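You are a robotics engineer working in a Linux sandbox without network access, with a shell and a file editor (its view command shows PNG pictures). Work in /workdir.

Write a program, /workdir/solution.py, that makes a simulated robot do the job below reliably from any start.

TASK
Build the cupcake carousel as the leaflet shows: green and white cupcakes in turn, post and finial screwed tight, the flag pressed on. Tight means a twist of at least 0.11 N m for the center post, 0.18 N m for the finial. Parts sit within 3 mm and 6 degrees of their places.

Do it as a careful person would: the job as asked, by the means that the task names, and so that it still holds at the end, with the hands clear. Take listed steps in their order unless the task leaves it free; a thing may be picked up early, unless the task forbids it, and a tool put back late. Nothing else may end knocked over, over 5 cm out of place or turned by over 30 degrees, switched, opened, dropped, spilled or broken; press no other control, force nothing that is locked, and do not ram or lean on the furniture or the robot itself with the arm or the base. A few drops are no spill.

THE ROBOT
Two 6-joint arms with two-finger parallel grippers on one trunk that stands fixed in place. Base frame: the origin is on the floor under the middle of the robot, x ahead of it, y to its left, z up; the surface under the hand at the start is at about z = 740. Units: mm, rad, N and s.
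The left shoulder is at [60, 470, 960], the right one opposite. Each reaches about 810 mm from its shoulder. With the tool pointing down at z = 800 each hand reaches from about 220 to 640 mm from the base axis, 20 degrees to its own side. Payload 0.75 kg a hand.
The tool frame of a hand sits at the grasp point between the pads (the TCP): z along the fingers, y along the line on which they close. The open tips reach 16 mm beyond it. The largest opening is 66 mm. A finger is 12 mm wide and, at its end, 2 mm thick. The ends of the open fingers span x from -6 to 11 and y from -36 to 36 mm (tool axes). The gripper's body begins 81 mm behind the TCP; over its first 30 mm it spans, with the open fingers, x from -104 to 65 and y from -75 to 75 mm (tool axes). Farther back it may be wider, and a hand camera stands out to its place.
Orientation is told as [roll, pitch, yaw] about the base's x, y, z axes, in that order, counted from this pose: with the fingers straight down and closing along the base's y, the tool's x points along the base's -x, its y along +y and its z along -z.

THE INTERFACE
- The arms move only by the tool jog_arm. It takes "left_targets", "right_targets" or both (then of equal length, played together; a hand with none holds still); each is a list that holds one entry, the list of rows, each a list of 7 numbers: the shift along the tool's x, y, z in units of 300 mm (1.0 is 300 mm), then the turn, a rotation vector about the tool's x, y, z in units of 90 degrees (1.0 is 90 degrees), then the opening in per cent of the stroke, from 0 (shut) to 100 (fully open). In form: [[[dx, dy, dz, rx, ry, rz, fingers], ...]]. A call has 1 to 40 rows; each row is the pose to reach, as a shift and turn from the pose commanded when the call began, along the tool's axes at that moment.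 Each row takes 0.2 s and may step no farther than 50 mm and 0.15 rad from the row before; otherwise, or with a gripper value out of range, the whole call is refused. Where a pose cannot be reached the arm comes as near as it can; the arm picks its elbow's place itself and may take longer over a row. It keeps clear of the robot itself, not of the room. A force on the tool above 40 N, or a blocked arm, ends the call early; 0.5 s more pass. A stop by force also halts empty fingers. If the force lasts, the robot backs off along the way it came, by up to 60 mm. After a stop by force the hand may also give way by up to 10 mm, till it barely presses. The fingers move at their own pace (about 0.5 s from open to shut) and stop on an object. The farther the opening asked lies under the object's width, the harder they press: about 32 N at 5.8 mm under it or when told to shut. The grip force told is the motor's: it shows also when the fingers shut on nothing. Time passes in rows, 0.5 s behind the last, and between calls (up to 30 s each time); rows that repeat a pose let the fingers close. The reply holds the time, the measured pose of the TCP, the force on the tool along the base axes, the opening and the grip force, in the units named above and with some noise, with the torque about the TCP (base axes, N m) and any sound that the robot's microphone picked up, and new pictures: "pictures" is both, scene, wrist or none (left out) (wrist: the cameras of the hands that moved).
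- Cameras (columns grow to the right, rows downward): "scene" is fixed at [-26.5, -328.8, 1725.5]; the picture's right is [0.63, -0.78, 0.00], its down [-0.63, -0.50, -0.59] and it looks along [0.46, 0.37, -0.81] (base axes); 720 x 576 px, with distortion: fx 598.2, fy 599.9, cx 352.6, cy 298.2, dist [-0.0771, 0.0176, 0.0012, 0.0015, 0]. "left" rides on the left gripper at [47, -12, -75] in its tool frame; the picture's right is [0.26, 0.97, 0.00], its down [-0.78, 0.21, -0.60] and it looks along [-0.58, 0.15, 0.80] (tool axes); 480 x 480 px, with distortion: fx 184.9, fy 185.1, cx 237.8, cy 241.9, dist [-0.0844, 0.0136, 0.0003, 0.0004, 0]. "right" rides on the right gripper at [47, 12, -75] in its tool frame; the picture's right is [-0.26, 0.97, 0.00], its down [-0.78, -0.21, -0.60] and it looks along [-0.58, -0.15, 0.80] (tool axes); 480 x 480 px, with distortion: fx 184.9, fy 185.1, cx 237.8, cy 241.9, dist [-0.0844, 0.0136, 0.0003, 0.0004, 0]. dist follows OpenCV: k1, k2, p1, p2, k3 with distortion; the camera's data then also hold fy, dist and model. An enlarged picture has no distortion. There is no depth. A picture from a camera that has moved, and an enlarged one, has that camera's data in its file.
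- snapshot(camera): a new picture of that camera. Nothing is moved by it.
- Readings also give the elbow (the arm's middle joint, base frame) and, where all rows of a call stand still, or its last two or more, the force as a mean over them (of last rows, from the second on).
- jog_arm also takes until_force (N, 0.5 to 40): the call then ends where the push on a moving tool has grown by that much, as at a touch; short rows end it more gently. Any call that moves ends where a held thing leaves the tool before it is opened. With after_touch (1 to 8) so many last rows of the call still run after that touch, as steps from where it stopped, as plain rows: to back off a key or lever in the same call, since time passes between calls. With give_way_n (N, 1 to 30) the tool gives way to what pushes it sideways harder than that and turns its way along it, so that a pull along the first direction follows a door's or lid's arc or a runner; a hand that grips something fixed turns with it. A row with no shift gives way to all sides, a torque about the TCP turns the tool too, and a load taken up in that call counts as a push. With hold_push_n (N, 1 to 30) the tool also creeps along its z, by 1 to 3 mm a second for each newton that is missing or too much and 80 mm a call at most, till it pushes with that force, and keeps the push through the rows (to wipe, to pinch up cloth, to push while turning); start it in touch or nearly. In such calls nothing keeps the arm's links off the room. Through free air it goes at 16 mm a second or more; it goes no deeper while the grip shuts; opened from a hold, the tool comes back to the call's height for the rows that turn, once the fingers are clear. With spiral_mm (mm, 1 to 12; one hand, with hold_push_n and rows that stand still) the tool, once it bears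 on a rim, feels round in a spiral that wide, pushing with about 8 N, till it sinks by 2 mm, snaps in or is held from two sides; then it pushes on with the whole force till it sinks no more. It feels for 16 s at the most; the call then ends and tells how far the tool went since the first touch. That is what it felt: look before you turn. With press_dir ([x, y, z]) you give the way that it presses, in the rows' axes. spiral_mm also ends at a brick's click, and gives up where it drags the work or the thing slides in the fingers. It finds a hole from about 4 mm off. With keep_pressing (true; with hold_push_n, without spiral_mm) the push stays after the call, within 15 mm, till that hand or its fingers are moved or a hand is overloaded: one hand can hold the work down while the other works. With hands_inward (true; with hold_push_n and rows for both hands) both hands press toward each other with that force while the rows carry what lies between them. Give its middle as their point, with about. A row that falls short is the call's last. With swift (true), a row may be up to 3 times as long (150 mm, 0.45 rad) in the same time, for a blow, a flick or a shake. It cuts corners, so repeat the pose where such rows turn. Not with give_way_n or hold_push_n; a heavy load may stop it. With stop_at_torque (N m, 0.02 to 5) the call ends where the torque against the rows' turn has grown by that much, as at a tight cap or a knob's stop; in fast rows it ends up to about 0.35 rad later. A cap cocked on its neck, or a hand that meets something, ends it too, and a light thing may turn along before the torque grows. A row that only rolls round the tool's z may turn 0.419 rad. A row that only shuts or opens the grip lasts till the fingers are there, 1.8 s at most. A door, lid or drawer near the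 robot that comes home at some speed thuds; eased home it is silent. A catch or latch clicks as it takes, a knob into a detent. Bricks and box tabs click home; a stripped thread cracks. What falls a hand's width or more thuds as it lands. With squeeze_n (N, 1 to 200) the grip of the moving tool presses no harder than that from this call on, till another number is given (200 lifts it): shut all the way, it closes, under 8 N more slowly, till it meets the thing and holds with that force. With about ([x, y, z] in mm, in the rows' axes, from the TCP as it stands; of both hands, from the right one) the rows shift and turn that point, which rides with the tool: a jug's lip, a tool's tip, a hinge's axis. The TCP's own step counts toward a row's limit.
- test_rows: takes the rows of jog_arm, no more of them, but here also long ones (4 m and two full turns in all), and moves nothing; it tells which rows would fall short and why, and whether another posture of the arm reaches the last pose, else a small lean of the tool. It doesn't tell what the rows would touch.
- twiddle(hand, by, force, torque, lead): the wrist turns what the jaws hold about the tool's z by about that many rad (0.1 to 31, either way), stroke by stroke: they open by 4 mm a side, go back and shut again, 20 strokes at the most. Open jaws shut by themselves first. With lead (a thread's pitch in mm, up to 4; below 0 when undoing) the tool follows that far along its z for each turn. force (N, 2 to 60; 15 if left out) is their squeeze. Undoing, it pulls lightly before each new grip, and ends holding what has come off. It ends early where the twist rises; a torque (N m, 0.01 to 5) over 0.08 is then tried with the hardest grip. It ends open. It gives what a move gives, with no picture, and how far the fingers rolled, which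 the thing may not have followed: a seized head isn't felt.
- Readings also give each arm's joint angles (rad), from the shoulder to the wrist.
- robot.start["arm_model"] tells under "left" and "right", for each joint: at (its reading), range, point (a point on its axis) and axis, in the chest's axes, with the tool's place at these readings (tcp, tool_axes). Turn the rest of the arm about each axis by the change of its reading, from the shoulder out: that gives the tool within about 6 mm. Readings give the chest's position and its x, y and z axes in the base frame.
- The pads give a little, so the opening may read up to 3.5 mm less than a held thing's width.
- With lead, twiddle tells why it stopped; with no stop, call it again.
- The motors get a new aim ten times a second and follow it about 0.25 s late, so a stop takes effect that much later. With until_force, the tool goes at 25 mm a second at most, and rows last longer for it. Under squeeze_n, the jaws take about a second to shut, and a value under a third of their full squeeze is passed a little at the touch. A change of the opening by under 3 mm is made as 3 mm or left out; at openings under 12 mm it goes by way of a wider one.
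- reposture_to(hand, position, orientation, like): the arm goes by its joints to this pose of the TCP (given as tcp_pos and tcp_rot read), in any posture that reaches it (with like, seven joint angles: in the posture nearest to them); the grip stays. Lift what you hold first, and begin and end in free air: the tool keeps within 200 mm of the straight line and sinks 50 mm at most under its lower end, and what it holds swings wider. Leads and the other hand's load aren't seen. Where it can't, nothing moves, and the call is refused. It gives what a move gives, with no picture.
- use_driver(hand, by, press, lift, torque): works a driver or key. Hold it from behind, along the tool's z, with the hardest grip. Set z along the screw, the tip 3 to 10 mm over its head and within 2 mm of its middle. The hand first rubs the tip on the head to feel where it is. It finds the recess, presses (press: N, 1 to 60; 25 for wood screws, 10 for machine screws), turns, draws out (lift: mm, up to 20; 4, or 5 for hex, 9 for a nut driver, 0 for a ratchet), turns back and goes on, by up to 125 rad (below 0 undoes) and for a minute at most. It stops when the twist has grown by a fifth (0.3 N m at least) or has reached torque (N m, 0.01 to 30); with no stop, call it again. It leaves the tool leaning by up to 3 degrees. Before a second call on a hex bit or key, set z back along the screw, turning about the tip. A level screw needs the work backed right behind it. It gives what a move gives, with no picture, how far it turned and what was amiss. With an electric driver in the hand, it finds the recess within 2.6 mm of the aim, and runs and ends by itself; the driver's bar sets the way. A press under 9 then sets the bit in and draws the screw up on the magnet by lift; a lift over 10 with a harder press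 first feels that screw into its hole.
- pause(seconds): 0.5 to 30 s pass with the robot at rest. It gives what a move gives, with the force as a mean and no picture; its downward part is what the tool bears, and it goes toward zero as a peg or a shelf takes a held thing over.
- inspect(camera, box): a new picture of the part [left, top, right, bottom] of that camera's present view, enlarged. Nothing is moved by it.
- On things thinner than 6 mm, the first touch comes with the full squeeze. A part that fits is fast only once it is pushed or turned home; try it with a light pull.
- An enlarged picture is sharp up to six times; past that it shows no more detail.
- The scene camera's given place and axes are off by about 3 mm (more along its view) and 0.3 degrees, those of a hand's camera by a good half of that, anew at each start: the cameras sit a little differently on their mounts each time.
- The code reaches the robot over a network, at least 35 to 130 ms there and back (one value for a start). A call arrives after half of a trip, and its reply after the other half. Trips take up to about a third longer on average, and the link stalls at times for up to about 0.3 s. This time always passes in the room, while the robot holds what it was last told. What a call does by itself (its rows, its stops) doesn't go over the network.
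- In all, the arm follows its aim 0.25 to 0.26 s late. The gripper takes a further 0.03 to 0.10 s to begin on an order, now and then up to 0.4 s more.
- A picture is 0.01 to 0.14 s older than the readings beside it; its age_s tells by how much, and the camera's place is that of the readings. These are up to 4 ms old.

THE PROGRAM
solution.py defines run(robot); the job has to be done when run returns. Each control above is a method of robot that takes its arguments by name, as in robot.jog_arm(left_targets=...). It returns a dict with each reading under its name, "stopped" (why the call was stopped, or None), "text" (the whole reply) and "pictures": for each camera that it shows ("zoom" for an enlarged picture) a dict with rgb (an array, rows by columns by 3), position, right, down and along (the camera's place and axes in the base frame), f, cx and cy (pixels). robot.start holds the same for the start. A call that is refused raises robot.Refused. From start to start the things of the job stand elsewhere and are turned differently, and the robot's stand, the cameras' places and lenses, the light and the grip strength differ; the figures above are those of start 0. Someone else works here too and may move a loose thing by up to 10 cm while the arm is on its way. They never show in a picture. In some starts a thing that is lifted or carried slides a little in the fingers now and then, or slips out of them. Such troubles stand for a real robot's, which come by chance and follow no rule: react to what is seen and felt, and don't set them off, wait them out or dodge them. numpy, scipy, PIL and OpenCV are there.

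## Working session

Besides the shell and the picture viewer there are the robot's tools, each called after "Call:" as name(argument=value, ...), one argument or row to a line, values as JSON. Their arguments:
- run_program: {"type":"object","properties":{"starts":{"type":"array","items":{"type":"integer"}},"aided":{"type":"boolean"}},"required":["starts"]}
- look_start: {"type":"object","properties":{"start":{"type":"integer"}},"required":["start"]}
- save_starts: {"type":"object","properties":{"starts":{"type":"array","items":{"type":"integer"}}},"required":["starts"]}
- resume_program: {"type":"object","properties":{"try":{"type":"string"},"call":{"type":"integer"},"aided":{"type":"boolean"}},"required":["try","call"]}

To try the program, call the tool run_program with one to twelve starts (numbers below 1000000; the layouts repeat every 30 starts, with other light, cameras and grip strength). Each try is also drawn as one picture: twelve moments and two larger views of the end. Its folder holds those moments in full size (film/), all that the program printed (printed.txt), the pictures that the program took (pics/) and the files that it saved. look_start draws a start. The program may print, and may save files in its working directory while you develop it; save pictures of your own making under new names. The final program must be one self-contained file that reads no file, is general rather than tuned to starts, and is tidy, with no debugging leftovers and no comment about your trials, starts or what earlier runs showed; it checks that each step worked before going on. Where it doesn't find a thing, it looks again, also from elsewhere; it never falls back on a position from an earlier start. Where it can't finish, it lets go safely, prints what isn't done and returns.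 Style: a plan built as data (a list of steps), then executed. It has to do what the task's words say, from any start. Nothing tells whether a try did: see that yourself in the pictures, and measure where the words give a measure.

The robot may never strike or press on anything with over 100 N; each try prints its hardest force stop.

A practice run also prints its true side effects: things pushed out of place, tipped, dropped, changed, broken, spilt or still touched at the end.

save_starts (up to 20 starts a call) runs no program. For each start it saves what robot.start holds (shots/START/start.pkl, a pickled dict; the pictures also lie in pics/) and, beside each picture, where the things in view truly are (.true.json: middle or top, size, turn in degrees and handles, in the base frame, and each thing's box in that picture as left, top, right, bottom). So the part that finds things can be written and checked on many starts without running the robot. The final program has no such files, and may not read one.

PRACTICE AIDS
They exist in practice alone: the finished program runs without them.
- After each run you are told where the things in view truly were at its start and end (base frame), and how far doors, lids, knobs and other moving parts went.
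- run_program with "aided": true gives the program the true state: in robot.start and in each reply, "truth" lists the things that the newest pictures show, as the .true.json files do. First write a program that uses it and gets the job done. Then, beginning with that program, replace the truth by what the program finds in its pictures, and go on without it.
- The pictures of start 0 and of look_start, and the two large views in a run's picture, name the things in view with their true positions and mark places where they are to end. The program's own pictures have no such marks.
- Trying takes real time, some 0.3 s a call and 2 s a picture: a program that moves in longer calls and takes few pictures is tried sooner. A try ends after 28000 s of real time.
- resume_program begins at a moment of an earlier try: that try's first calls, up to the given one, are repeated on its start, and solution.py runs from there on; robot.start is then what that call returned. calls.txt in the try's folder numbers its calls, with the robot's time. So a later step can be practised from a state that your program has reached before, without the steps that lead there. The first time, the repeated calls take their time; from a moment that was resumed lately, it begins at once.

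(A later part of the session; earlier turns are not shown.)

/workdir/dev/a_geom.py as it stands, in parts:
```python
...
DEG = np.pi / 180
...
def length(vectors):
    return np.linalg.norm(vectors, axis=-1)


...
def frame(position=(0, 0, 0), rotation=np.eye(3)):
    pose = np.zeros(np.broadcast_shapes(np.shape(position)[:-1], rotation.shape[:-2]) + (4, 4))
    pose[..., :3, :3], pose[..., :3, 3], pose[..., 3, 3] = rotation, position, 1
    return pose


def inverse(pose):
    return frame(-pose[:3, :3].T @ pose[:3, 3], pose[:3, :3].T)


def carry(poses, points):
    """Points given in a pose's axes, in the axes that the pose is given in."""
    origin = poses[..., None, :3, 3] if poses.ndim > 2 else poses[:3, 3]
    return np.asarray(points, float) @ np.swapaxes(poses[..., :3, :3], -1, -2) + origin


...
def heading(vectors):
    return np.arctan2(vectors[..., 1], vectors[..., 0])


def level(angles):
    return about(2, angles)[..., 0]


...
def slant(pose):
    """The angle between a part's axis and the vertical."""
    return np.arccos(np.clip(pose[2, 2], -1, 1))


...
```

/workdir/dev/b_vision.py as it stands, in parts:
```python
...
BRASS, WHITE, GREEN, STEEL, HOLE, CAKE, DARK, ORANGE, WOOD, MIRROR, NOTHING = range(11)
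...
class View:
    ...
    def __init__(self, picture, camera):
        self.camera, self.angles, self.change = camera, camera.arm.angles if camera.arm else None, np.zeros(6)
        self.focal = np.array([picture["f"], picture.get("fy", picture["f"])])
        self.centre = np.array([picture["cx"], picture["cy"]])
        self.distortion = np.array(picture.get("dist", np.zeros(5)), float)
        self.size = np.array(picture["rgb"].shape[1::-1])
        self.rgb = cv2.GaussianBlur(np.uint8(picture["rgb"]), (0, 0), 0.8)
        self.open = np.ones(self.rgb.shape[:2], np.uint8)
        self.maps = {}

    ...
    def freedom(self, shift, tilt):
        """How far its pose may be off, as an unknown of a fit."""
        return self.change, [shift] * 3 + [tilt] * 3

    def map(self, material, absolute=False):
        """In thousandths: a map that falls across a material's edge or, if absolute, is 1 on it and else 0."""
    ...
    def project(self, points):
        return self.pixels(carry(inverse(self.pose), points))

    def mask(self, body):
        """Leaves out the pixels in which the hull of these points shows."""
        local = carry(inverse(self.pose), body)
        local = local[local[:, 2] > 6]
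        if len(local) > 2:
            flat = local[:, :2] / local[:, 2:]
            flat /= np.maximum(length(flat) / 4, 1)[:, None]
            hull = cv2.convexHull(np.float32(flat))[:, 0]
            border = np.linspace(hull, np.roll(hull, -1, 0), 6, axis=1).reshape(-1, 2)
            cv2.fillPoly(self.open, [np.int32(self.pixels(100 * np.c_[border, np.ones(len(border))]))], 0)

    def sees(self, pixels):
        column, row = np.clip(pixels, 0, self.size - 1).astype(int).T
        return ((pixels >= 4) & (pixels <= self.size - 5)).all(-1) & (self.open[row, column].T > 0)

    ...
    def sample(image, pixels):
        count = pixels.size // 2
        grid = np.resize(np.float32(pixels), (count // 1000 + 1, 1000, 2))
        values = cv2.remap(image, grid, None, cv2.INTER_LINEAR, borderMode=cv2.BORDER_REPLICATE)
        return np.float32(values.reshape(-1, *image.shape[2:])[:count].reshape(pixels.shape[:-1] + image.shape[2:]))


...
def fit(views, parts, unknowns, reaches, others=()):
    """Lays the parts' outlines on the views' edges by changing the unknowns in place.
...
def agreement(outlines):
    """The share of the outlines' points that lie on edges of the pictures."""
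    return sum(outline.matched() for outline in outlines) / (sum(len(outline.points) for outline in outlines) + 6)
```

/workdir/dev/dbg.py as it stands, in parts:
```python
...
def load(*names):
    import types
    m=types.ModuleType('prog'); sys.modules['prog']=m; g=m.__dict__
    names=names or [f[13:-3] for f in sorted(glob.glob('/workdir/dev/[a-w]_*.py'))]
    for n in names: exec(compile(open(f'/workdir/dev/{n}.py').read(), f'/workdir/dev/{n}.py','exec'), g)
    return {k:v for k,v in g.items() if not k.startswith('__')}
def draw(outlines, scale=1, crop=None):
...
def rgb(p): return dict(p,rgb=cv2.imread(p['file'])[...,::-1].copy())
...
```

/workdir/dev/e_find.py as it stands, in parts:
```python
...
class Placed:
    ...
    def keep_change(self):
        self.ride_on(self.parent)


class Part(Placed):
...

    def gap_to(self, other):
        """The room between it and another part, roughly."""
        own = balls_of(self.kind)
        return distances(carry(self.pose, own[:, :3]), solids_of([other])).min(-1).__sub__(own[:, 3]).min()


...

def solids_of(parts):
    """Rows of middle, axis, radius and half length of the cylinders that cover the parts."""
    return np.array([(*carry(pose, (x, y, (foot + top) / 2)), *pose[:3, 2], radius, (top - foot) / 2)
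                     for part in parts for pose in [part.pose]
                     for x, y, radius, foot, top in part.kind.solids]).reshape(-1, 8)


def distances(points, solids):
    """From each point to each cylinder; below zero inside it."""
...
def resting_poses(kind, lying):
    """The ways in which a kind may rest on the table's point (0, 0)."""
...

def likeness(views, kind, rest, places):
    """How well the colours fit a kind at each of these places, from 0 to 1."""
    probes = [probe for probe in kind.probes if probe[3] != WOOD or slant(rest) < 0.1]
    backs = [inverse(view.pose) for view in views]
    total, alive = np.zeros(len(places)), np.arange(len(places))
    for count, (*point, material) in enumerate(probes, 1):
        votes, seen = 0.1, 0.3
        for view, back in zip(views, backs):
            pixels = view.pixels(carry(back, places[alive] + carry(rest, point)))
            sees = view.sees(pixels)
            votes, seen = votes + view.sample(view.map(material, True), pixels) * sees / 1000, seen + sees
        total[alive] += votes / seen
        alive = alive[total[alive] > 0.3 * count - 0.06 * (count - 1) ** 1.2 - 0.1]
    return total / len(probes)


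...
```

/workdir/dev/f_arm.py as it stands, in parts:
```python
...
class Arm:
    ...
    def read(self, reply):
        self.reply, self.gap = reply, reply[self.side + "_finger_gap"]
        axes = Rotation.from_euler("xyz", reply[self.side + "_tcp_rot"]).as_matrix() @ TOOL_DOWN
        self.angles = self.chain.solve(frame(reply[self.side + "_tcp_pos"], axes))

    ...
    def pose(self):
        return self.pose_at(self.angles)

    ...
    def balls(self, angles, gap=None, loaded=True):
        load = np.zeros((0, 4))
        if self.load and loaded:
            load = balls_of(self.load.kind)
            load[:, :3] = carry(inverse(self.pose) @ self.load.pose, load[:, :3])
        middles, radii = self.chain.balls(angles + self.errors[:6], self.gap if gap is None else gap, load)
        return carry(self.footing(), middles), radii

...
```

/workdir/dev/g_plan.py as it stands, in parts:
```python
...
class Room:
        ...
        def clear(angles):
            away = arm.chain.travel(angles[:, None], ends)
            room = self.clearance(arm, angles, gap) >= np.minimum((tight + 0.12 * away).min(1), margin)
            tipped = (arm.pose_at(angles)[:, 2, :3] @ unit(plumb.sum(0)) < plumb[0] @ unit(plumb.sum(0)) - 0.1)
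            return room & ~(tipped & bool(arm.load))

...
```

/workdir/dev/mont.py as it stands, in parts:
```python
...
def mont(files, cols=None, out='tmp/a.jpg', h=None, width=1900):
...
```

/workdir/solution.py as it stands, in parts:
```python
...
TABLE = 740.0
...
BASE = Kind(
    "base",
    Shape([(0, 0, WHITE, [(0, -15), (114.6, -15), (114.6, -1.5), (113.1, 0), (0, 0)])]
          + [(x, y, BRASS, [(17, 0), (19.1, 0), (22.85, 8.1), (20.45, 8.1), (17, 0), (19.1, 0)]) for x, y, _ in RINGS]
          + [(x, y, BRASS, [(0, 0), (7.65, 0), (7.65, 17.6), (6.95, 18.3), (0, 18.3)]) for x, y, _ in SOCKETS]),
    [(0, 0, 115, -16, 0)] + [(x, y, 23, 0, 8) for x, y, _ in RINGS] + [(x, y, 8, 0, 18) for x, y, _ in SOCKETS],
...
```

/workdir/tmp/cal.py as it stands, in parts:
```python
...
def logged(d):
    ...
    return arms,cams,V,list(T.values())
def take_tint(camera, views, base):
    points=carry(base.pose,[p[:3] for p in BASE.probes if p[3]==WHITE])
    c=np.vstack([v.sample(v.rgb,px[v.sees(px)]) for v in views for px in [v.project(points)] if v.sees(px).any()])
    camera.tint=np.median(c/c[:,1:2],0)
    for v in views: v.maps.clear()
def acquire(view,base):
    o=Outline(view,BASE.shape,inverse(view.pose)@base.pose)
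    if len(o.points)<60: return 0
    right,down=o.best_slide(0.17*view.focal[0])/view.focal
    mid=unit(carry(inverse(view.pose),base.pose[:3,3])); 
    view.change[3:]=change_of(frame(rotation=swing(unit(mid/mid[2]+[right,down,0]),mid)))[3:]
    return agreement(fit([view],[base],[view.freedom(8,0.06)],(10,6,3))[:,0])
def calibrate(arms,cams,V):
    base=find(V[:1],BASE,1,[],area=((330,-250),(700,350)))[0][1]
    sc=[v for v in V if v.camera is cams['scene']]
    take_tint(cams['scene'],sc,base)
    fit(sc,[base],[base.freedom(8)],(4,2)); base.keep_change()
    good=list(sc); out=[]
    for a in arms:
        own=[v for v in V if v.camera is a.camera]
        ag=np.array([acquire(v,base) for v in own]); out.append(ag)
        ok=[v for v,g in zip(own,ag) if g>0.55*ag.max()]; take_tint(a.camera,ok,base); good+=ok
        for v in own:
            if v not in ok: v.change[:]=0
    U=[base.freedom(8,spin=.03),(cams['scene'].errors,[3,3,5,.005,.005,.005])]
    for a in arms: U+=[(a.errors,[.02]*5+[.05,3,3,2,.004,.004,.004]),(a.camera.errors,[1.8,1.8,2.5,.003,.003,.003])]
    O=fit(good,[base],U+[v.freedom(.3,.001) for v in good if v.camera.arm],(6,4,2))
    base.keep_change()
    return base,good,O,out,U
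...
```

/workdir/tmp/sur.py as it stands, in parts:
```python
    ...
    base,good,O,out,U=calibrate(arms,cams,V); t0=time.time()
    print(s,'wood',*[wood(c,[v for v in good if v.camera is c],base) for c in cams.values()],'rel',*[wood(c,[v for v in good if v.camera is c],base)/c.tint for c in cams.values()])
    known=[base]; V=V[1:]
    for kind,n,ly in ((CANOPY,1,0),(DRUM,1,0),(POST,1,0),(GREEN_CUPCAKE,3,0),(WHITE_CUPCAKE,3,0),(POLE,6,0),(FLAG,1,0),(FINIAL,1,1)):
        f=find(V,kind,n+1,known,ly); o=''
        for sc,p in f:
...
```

```bash
cd /workdir; python3 - <<'E'
p='dev/e_find.py'; s=open(p).read()
a=s.index('    def gap_to('); b=s.index('def solids_of')
s=s[:a]+'''    def gap_to(self, others):
        """The room between it and other parts, roughly."""
        own = balls_of(self.kind)
        return (distances(carry(self.pose, own[:, :3]), solids_of(others)) - own[:, 3:]).min(initial=1000)

    def hull(self):
        return carry(self.pose, np.vstack([(x, y, z) + radius * level(np.arange(12) * 30 * DEG)
                                           for x, y, radius, *ends in self.kind.solids for z in ends]))


@functools.lru_cache(None)
def balls_of(kind):
    """Balls (x, y, z, radius) that stand for a part: rings of them for a wide piece, a row for a slim one."""
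    balls = []
    for x, y, radius, foot, top in kind.solids:
        inset = min(radius, (top - foot) / 2)
        heights = np.linspace(foot + inset, top - inset, int((top - foot) / (radius + 8)) + 1)
        if radius < 25:
            balls += [(x, y, z, radius) for z in heights]
        else:
            count = int(radius / 4)
            rim = (radius - 9) * level(np.arange(count) * 2 * np.pi / count)
            balls += [(x + dx, y + dy, z, 9) for z in heights for dx, dy, _ in rim]
    return np.array(balls, float)


'''+s[b:]
a=s.index('def likeness(')
s=s[:a]+'''def likeness(views, fresh, kind, rest, places):
    """How well the colours fit a kind at each of these places, from 0 to 1; only fresh pixels count."""
    probes = [probe for probe in kind.probes if probe[3] != WOOD or slant(rest) < 0.1]
    backs = [inverse(view.pose) for view in views]
    total, alive = np.zeros(len(places)), np.arange(len(places))
    for count, (*point, material) in enumerate(probes, 1):
        votes, seen = 0.02, 0.1
        for view, back, unexplained in zip(views, backs, fresh):
            local = np.float32(carry(back, places[alive] + carry(rest, point)))
            pixels = view.pixels(local)
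            weight = view.sees(pixels, unexplained) * np.minimum(view.focal[0] / length(local), 1) ** 2
            votes, seen = votes + view.sample(view.map(material, True), pixels) * weight / 1000, seen + weight
        total[alive] += votes / seen
        alive = alive[total[alive] > 0.3 * count - 0.06 * (count - 1) ** 1.2 - 0.05]
    return total / len(probes)


def find(views, kind, count, known, area, lying=False):
    """The likeliest parts of a kind that the views show in an area, besides the known ones, with their scores."""
    step = 7 if kind.shape.radius > 100 else 5
    (x0, y0), (x1, y1) = area
    places = np.array(np.meshgrid(np.arange(x0, x1, step), np.arange(y0, y1, step), 0.0)).reshape(3, -1).T
    fresh = [view.open.copy() for view in views]
    for (view, unexplained), part in itertools.product(zip(views, fresh), known):
        view.mask(part.hull(), unexplained)
    rests = resting_poses(kind, lying)
    scores = np.array([likeness(views, fresh, kind, rest, places) for rest in rests])
    best, candidates = scores.max(0), []
    for _ in range(60):
        index = best.argmax()
        if best[index] < 0.25 or len(candidates) >= 2 * count + 5 or sum(score > 0.45 for score, _ in candidates) > count:
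            break
        ways = [scores[:, index].argmax()]
        if lying:
            ways = ways[0] - np.arange(0, len(rests), 2 if len(rests) < 20 else len(rests) // 2)
        parts = [Part(kind, frame(places[index]) @ rests[way]) for way in ways]
        if parts[0].gap_to(known) > -8:
            sharpest = sorted(views, key=lambda view: -view.sharpness(places[index] + TABLE * Z))[:6]
            rated = [(agreement(fit(sharpest, [part], [part.freedom(8)], (7, 3, 2), known)[:, 0]), part) for part in parts]
            match, part = max(rated, key=lambda pair: pair[0])
            candidates.append((match * np.sqrt(best[index]), part))
        best[length(places - places[index]) < max(kind.solids[0][2], 14)] = 0
    found = []
    for score, part in sorted(candidates, key=lambda pair: -pair[0]):
        if part.gap_to([*known, *(other for _, other in found)]) > -5:
            part.keep_change()
            found.append((score, part))
    return found[:count]
'''
open(p,'w').write(s)
p='dev/b_vision.py'; s=open(p).read()
s=s.replace('''    def mask(self, body):
        """Leaves out the pixels in which the hull of these points shows."""''','''    def sharpness(self, point):
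        """Pixels for each mm at a point; 0 if it is hidden."""
        return self.sees(self.project([point]))[0] * self.focal[0] / length(point - self.pose[:3, 3])

    def mask(self, body, image=None):
        """Leaves out the pixels in which the hull of these points shows."""''')
s=s.replace("cv2.fillPoly(self.open, [np.int32(self.pixels(100 * np.c_[border, np.ones(len(border))]))], 0)","outline = np.int32(self.pixels(100 * np.c_[border, np.ones(len(border))]))\n            cv2.fillPoly(self.open if image is None else image, [outline], 0)")
s=s.replace('''    def sees(self, pixels):
        column, row = np.clip(pixels, 0, self.size - 1).astype(int).T
        return ((pixels >= 4) & (pixels <= self.size - 5)).all(-1) & (self.open[row, column].T > 0)''','''    def sees(self, pixels, image=None):
        column, row = np.clip(pixels, 0, self.size - 1).astype(int).T
        return (self.open if image is None else image)[row, column].T > 0''')
s=s.replace("self.open = np.ones(self.rgb.shape[:2], np.uint8)","self.open = np.pad(np.ones(self.size[::-1] - 8, np.uint8), 4)")
s=s.replace("for outline in outlines) + 6)","for outline in outlines) + 12)")
open(p,'w').write(s)
p='dev/f_arm.py'; s=open(p).read()
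s=s.replace("load = balls_of(self.load.kind)\n","load = balls_of(self.load.kind).copy()\n")
open(p,'w').write(s)
p='tmp/cal.py'; s=open(p).read()
a=s.index('def take_tint'); b=s.index('def acquire')
s=s[:a]+'''def take_tint(camera, views, base):
    points=carry(base.pose,[r*p+[0,0,-16] for r in (135,165) for p in level(np.arange(36)*10*DEG)])
    c=np.vstack([v.sample(v.rgb,px[v.sees(px)]) for v in views for px in [v.project(points)] if v.sees(px).any()])
    camera.tint=np.median((c+1)/(c[:,1:2]+1),0)/[1.37,1,.745]
    for v in views: v.maps.clear()
'''+s[b:]
open(p,'w').write(s)
p='tmp/sur.py'; s=open(p).read()
s=s.replace("f=find(V,kind,n+1,known,ly)","f=find(V,kind,n+1,known,((200,-650),(850,760)),ly)")
a=s.index("    print(s,'wood'"); b=s.index("    known=")
s=s[:a]+"    print(s,end='')\n"+s[b:]
open(p,'w').write(s)
E
python3 tmp/sur.py 0 1 2 3 5 > tmp/o1 & python3 tmp/sur.py 11 13 14 18 19 > tmp/o2; wait; cat tmp/o1 tmp/o2
```

```text
0   canopy  0.92/3 |   drum  0.68/4 |   center   0.73/4 0.22/533 |   green c  0.87/3 0.87/2 0.80/4 |   white c  0.61/4 0.56/2 0.54/3 0.19/273 |   pole  0.71/6 0.71/5 0.67/6 0.67/6 0.67/5 0.60/6 |   flag  0.55/-1 0.15/-1 |   finial  0.40/8 | 12s
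1   canopy  0.06/39 |   drum  0.38/15 |   center   0.63/12 0.18/601 |   green c  0.39/43 0.37/54 0.34/45 0.33/8 |   white c  0.16/200 0.11/136 0.11/67 0.09/294 |   pole  0.45/13 0.45/14 0.40/15 0.37/16 0.34/27 0.34/57 0.32/15 |   flag  0.53/-1 0.14/-1 |   finial  0.29/14 0.16/419 | 15s
2   canopy  0.87/3 |   drum  0.46/3 0.06/64 |   center   0.64/2 0.30/526 |   green c  0.83/2 0.70/2 0.69/2 0.07/177 |   white c  0.71/2 0.60/3 0.48/2 0.11/138 |   pole  0.63/2 0.63/2 0.62/2 0.62/1 0.61/2 0.59/1 |   flag  0.46/-1 0.11/-1 |   finial  0.29/14 0.13/10 | 13s
3   canopy  0.60/6 |   drum  0.47/5 |   center   0.71/4 0.22/436 |   green c  0.86/4 0.86/4 0.85/3 0.09/355 |   white c  0.49/3 0.48/2 0.47/3 0.16/321 |   pole  0.76/3 0.74/3 0.71/3 0.71/3 0.70/3 0.68/3 0.26/16 |   flag  0.46/-1 0.12/-1 |   finial  0.59/4 0.17/21 | 12s
5   canopy  0.90/2 |   drum  0.68/3 |   center   0.64/3 0.23/520 |   green c  0.87/1 0.74/4 0.73/0 0.05/345 |   white c  0.63/0 0.58/0 0.53/1 0.12/380 |   pole  0.69/3 0.68/3 0.68/3 0.66/2 0.66/3 0.65/3 0.38/5 |   flag  0.62/-1 0.12/-1 |   finial  0.45/4 | 12s
11   canopy  0.83/6 |   drum  0.56/5 |   center   0.68/5 0.24/499 |   green c  0.84/6 0.80/8 0.69/9 0.05/147 |   white c  0.67/7 0.59/9 0.55/6 0.12/127 |   pole  0.70/6 0.70/7 0.67/6 0.65/6 0.65/7 0.63/6 |   flag  0.37/-1 0.12/-1 |   finial  0.59/6 | 12s
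13   canopy  0.81/5 |   drum  0.38/5 |   center   0.72/4 0.22/554 |   green c  0.87/3 0.86/2 0.75/4 0.07/239 |   white c  0.53/4 0.51/4 0.23/116 0.15/95 |   pole  0.71/4 0.68/4 0.68/4 0.64/4 0.62/3 0.61/4 |   flag  0.64/11 0.08/559 |   finial  0.40/10 0.22/24 | 13s
14   canopy  0.88/1 |   drum  0.51/3 0.04/468 |   center   0.70/1 0.17/457 |   green c  0.87/1 0.86/1 0.73/2 0.06/309 |   white c  0.64/1 0.59/1 0.56/1 0.15/129 |   pole  0.71/2 0.70/2 0.69/3 0.69/3 0.67/2 0.61/3 0.37/14 |   flag  0.55/-1 0.15/-1 |   finial  0.56/1 0.17/26 | 12s
18   canopy  0.72/0 |   drum  0.41/3 |   center   0.71/2 0.29/17 |   green c  0.89/1 0.75/2 0.75/3 |   white c  0.59/2 0.51/2 0.44/4 0.13/394 |   pole  0.67/1 0.66/1 0.65/1 0.64/2 0.62/1 0.51/2 0.36/12 |   flag  0.58/-1 0.16/-1 |   finial  0.56/2 0.13/20 | 12s
19   canopy  0.83/2 |   drum  0.47/1 0.07/461 |   center   0.69/2 0.20/526 |   green c  0.85/6 0.78/4 0.69/4 0.08/291 |   white c  0.60/5 0.54/3 0.50/5 0.16/169 |   pole  0.72/3 0.71/3 0.70/3 0.66/3 0.63/3 0.62/3 0.35/21 |   flag  0.50/-1 0.16/-1 |   finial  0.45/12 0.23/17 | 13s
```

```bash
cd /workdir; sed -i 's/base=find(V\[:1\],BASE,1,\[\],area=((330,-250),(700,350)))/base=find(V[:1],BASE,1,[],((330,-250),(700,350)))/' tmp/cal.py; python3 tmp/cal.py 1 && python3 -c "
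import cv2; a=cv2.imread('tmp/a.jpg'); cv2.imwrite('tmp/a.jpg',cv2.resize(a,None,fx=.7,fy=.7,interpolation=cv2.INTER_AREA))"
```

```text
1 0.9s [507.44  11.62 756.  ] [] [0.49 0.   0.   0.09 0.31 0.43 0.26 0.18 0.26 0.46] [0.26 0.15 0.24 0.16 0.   0.   0.18 0.27 0.31 0.22] 
   [0.09 0.05 0.04 0.05 0.04 0.6  0.69 0.63 0.65 0.55 0.56 0.54 0.54 0.49 0.49] 
   [1.09 1.   0.82] [1.08 1.   0.82] [1.06 1.   0.85] [-18.  -6.  10.  -9.   2.  43.] [  7.  -6.  -8.  -2.  -4. -41.]
```

```bash
cd /workdir; python3 - <<'E'
p='dev/e_find.py'; s=open(p).read()
s=s.replace('''        ways = [scores[:, index].argmax()]
        if lying:
            ways = ways[0] - np.arange(0, len(rests), 2 if len(rests) < 20 else len(rests) // 2)
''','''        ways = scores[:, index].argmax() - np.arange(0, len(rests), 2 if len(rests) < 15 else len(rests) // 2)
''')
open(p,'w').write(s)
E
cat > tmp/leaf.py <<'E'
import sys; sys.path[:0]=['dev','tmp']
from cal import *
ims=[]
for s in (0,1,2,3,11,14,18,19):
    arms,cams,V,T=logged(f'runs/009_start{s}')
    base,good,O,out,U=calibrate(arms,cams,V); b=base.pose[:3,3]
    g=np.array(np.meshgrid(np.arange(420,-320,-2.),np.arange(650,-650,-2.),740.,indexing='ij'))[...,0].transpose(1,2,0)+b*[1,1,0]
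    v=V[0]; im=v.sample(v.rgb,v.project(g))[...,::-1].astype(np.uint8).copy()
    for x in (0,200,300): im[(420-x)//2]=(0,0,255)
    im[(420+240)//2]=(255,0,0)
    for y in (-200,0,200): im[:,(650-y)//2]=(0,0,255)
    ims.append(im); print(s,b,heading(base.pose[:3,0])/DEG,np.array([agreement(o) for o in O]).min())
mont(ims,4,h=270)
E
python3 tmp/leaf.py
```

```text
0 [446.71 153.98 756.  ] 30.061112486198653 0.598772726671375
1 [517.52  10.22 756.  ] 46.875488541212476 0.04820887488252543
2 [444.   51.2 756. ] 29.999140290875804 0.4768371250264119
3 [442.59  97.92 756.  ] 29.87964553491315 0.5433761908214406
11 [439.51  99.46 756.  ] 30.23689678117665 0.5485132569920097
14 [496.37  52.14 756.  ] 30.129770363125633 0.47827908859268575
18 [546.85 -50.46 756.  ] 29.90243963746496 0.4455681835184805
19 [493.54   1.79 756.  ] 30.204091536680924 0.5540948280962933
```

View /workdir/tmp/a.jpg

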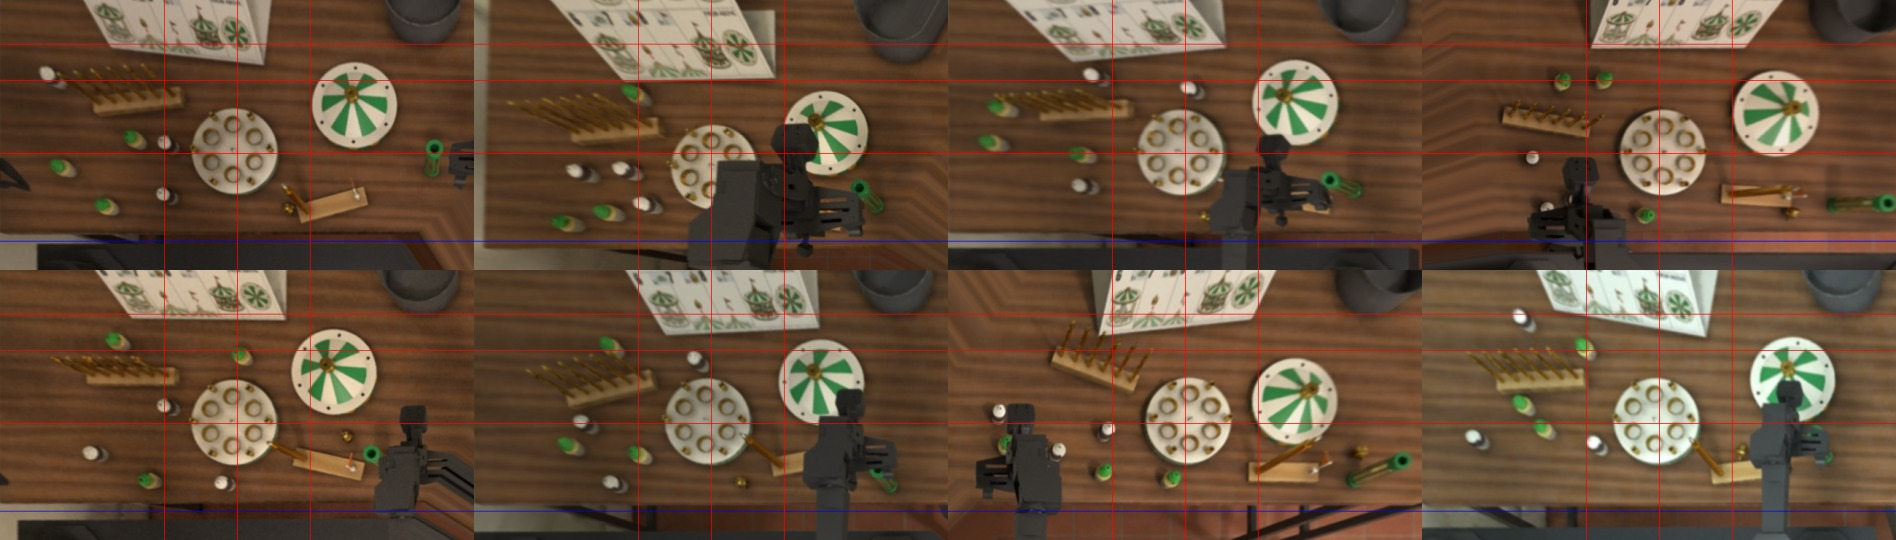

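```bash
cd /workdir; cat > tmp/b1.py <<'E'
import sys; sys.path[:0]=['dev','tmp']
from cal import *
arms,cams,V,T=logged('runs/009_start1')
f=find(V[:1],BASE,3,[],((330,-250),(700,350))); print([(s,p.pose[:3,3],heading(p.pose[:3,0])/DEG) for s,p in f])
base=f[0][1]; sc=[v for v in V if v.camera is cams['scene']]
O=fit(sc,[base],[base.freedom(8)],(4,2)); print(base.pose[:3,3],[agreement(o) for o in O])
cv2.imwrite('tmp/b.jpg',draw(O[0],3,25))
E
python3 tmp/b1.py
```

```text
[(np.float64(0.06726813413681577), array([537.66,  25.41, 756.  ]), np.float64(48.291100421177816)), (np.float64(0.040178754545103335), array([ 645.79, -253.52,  756.  ]), np.float64(1.5318810211059433))]
[536.12  24.86 756.  ] [0.11995742998636551, 0.08772059026740345, 0.06892373962156008, 0.08413414739980929, 0.05143008482153133]
```

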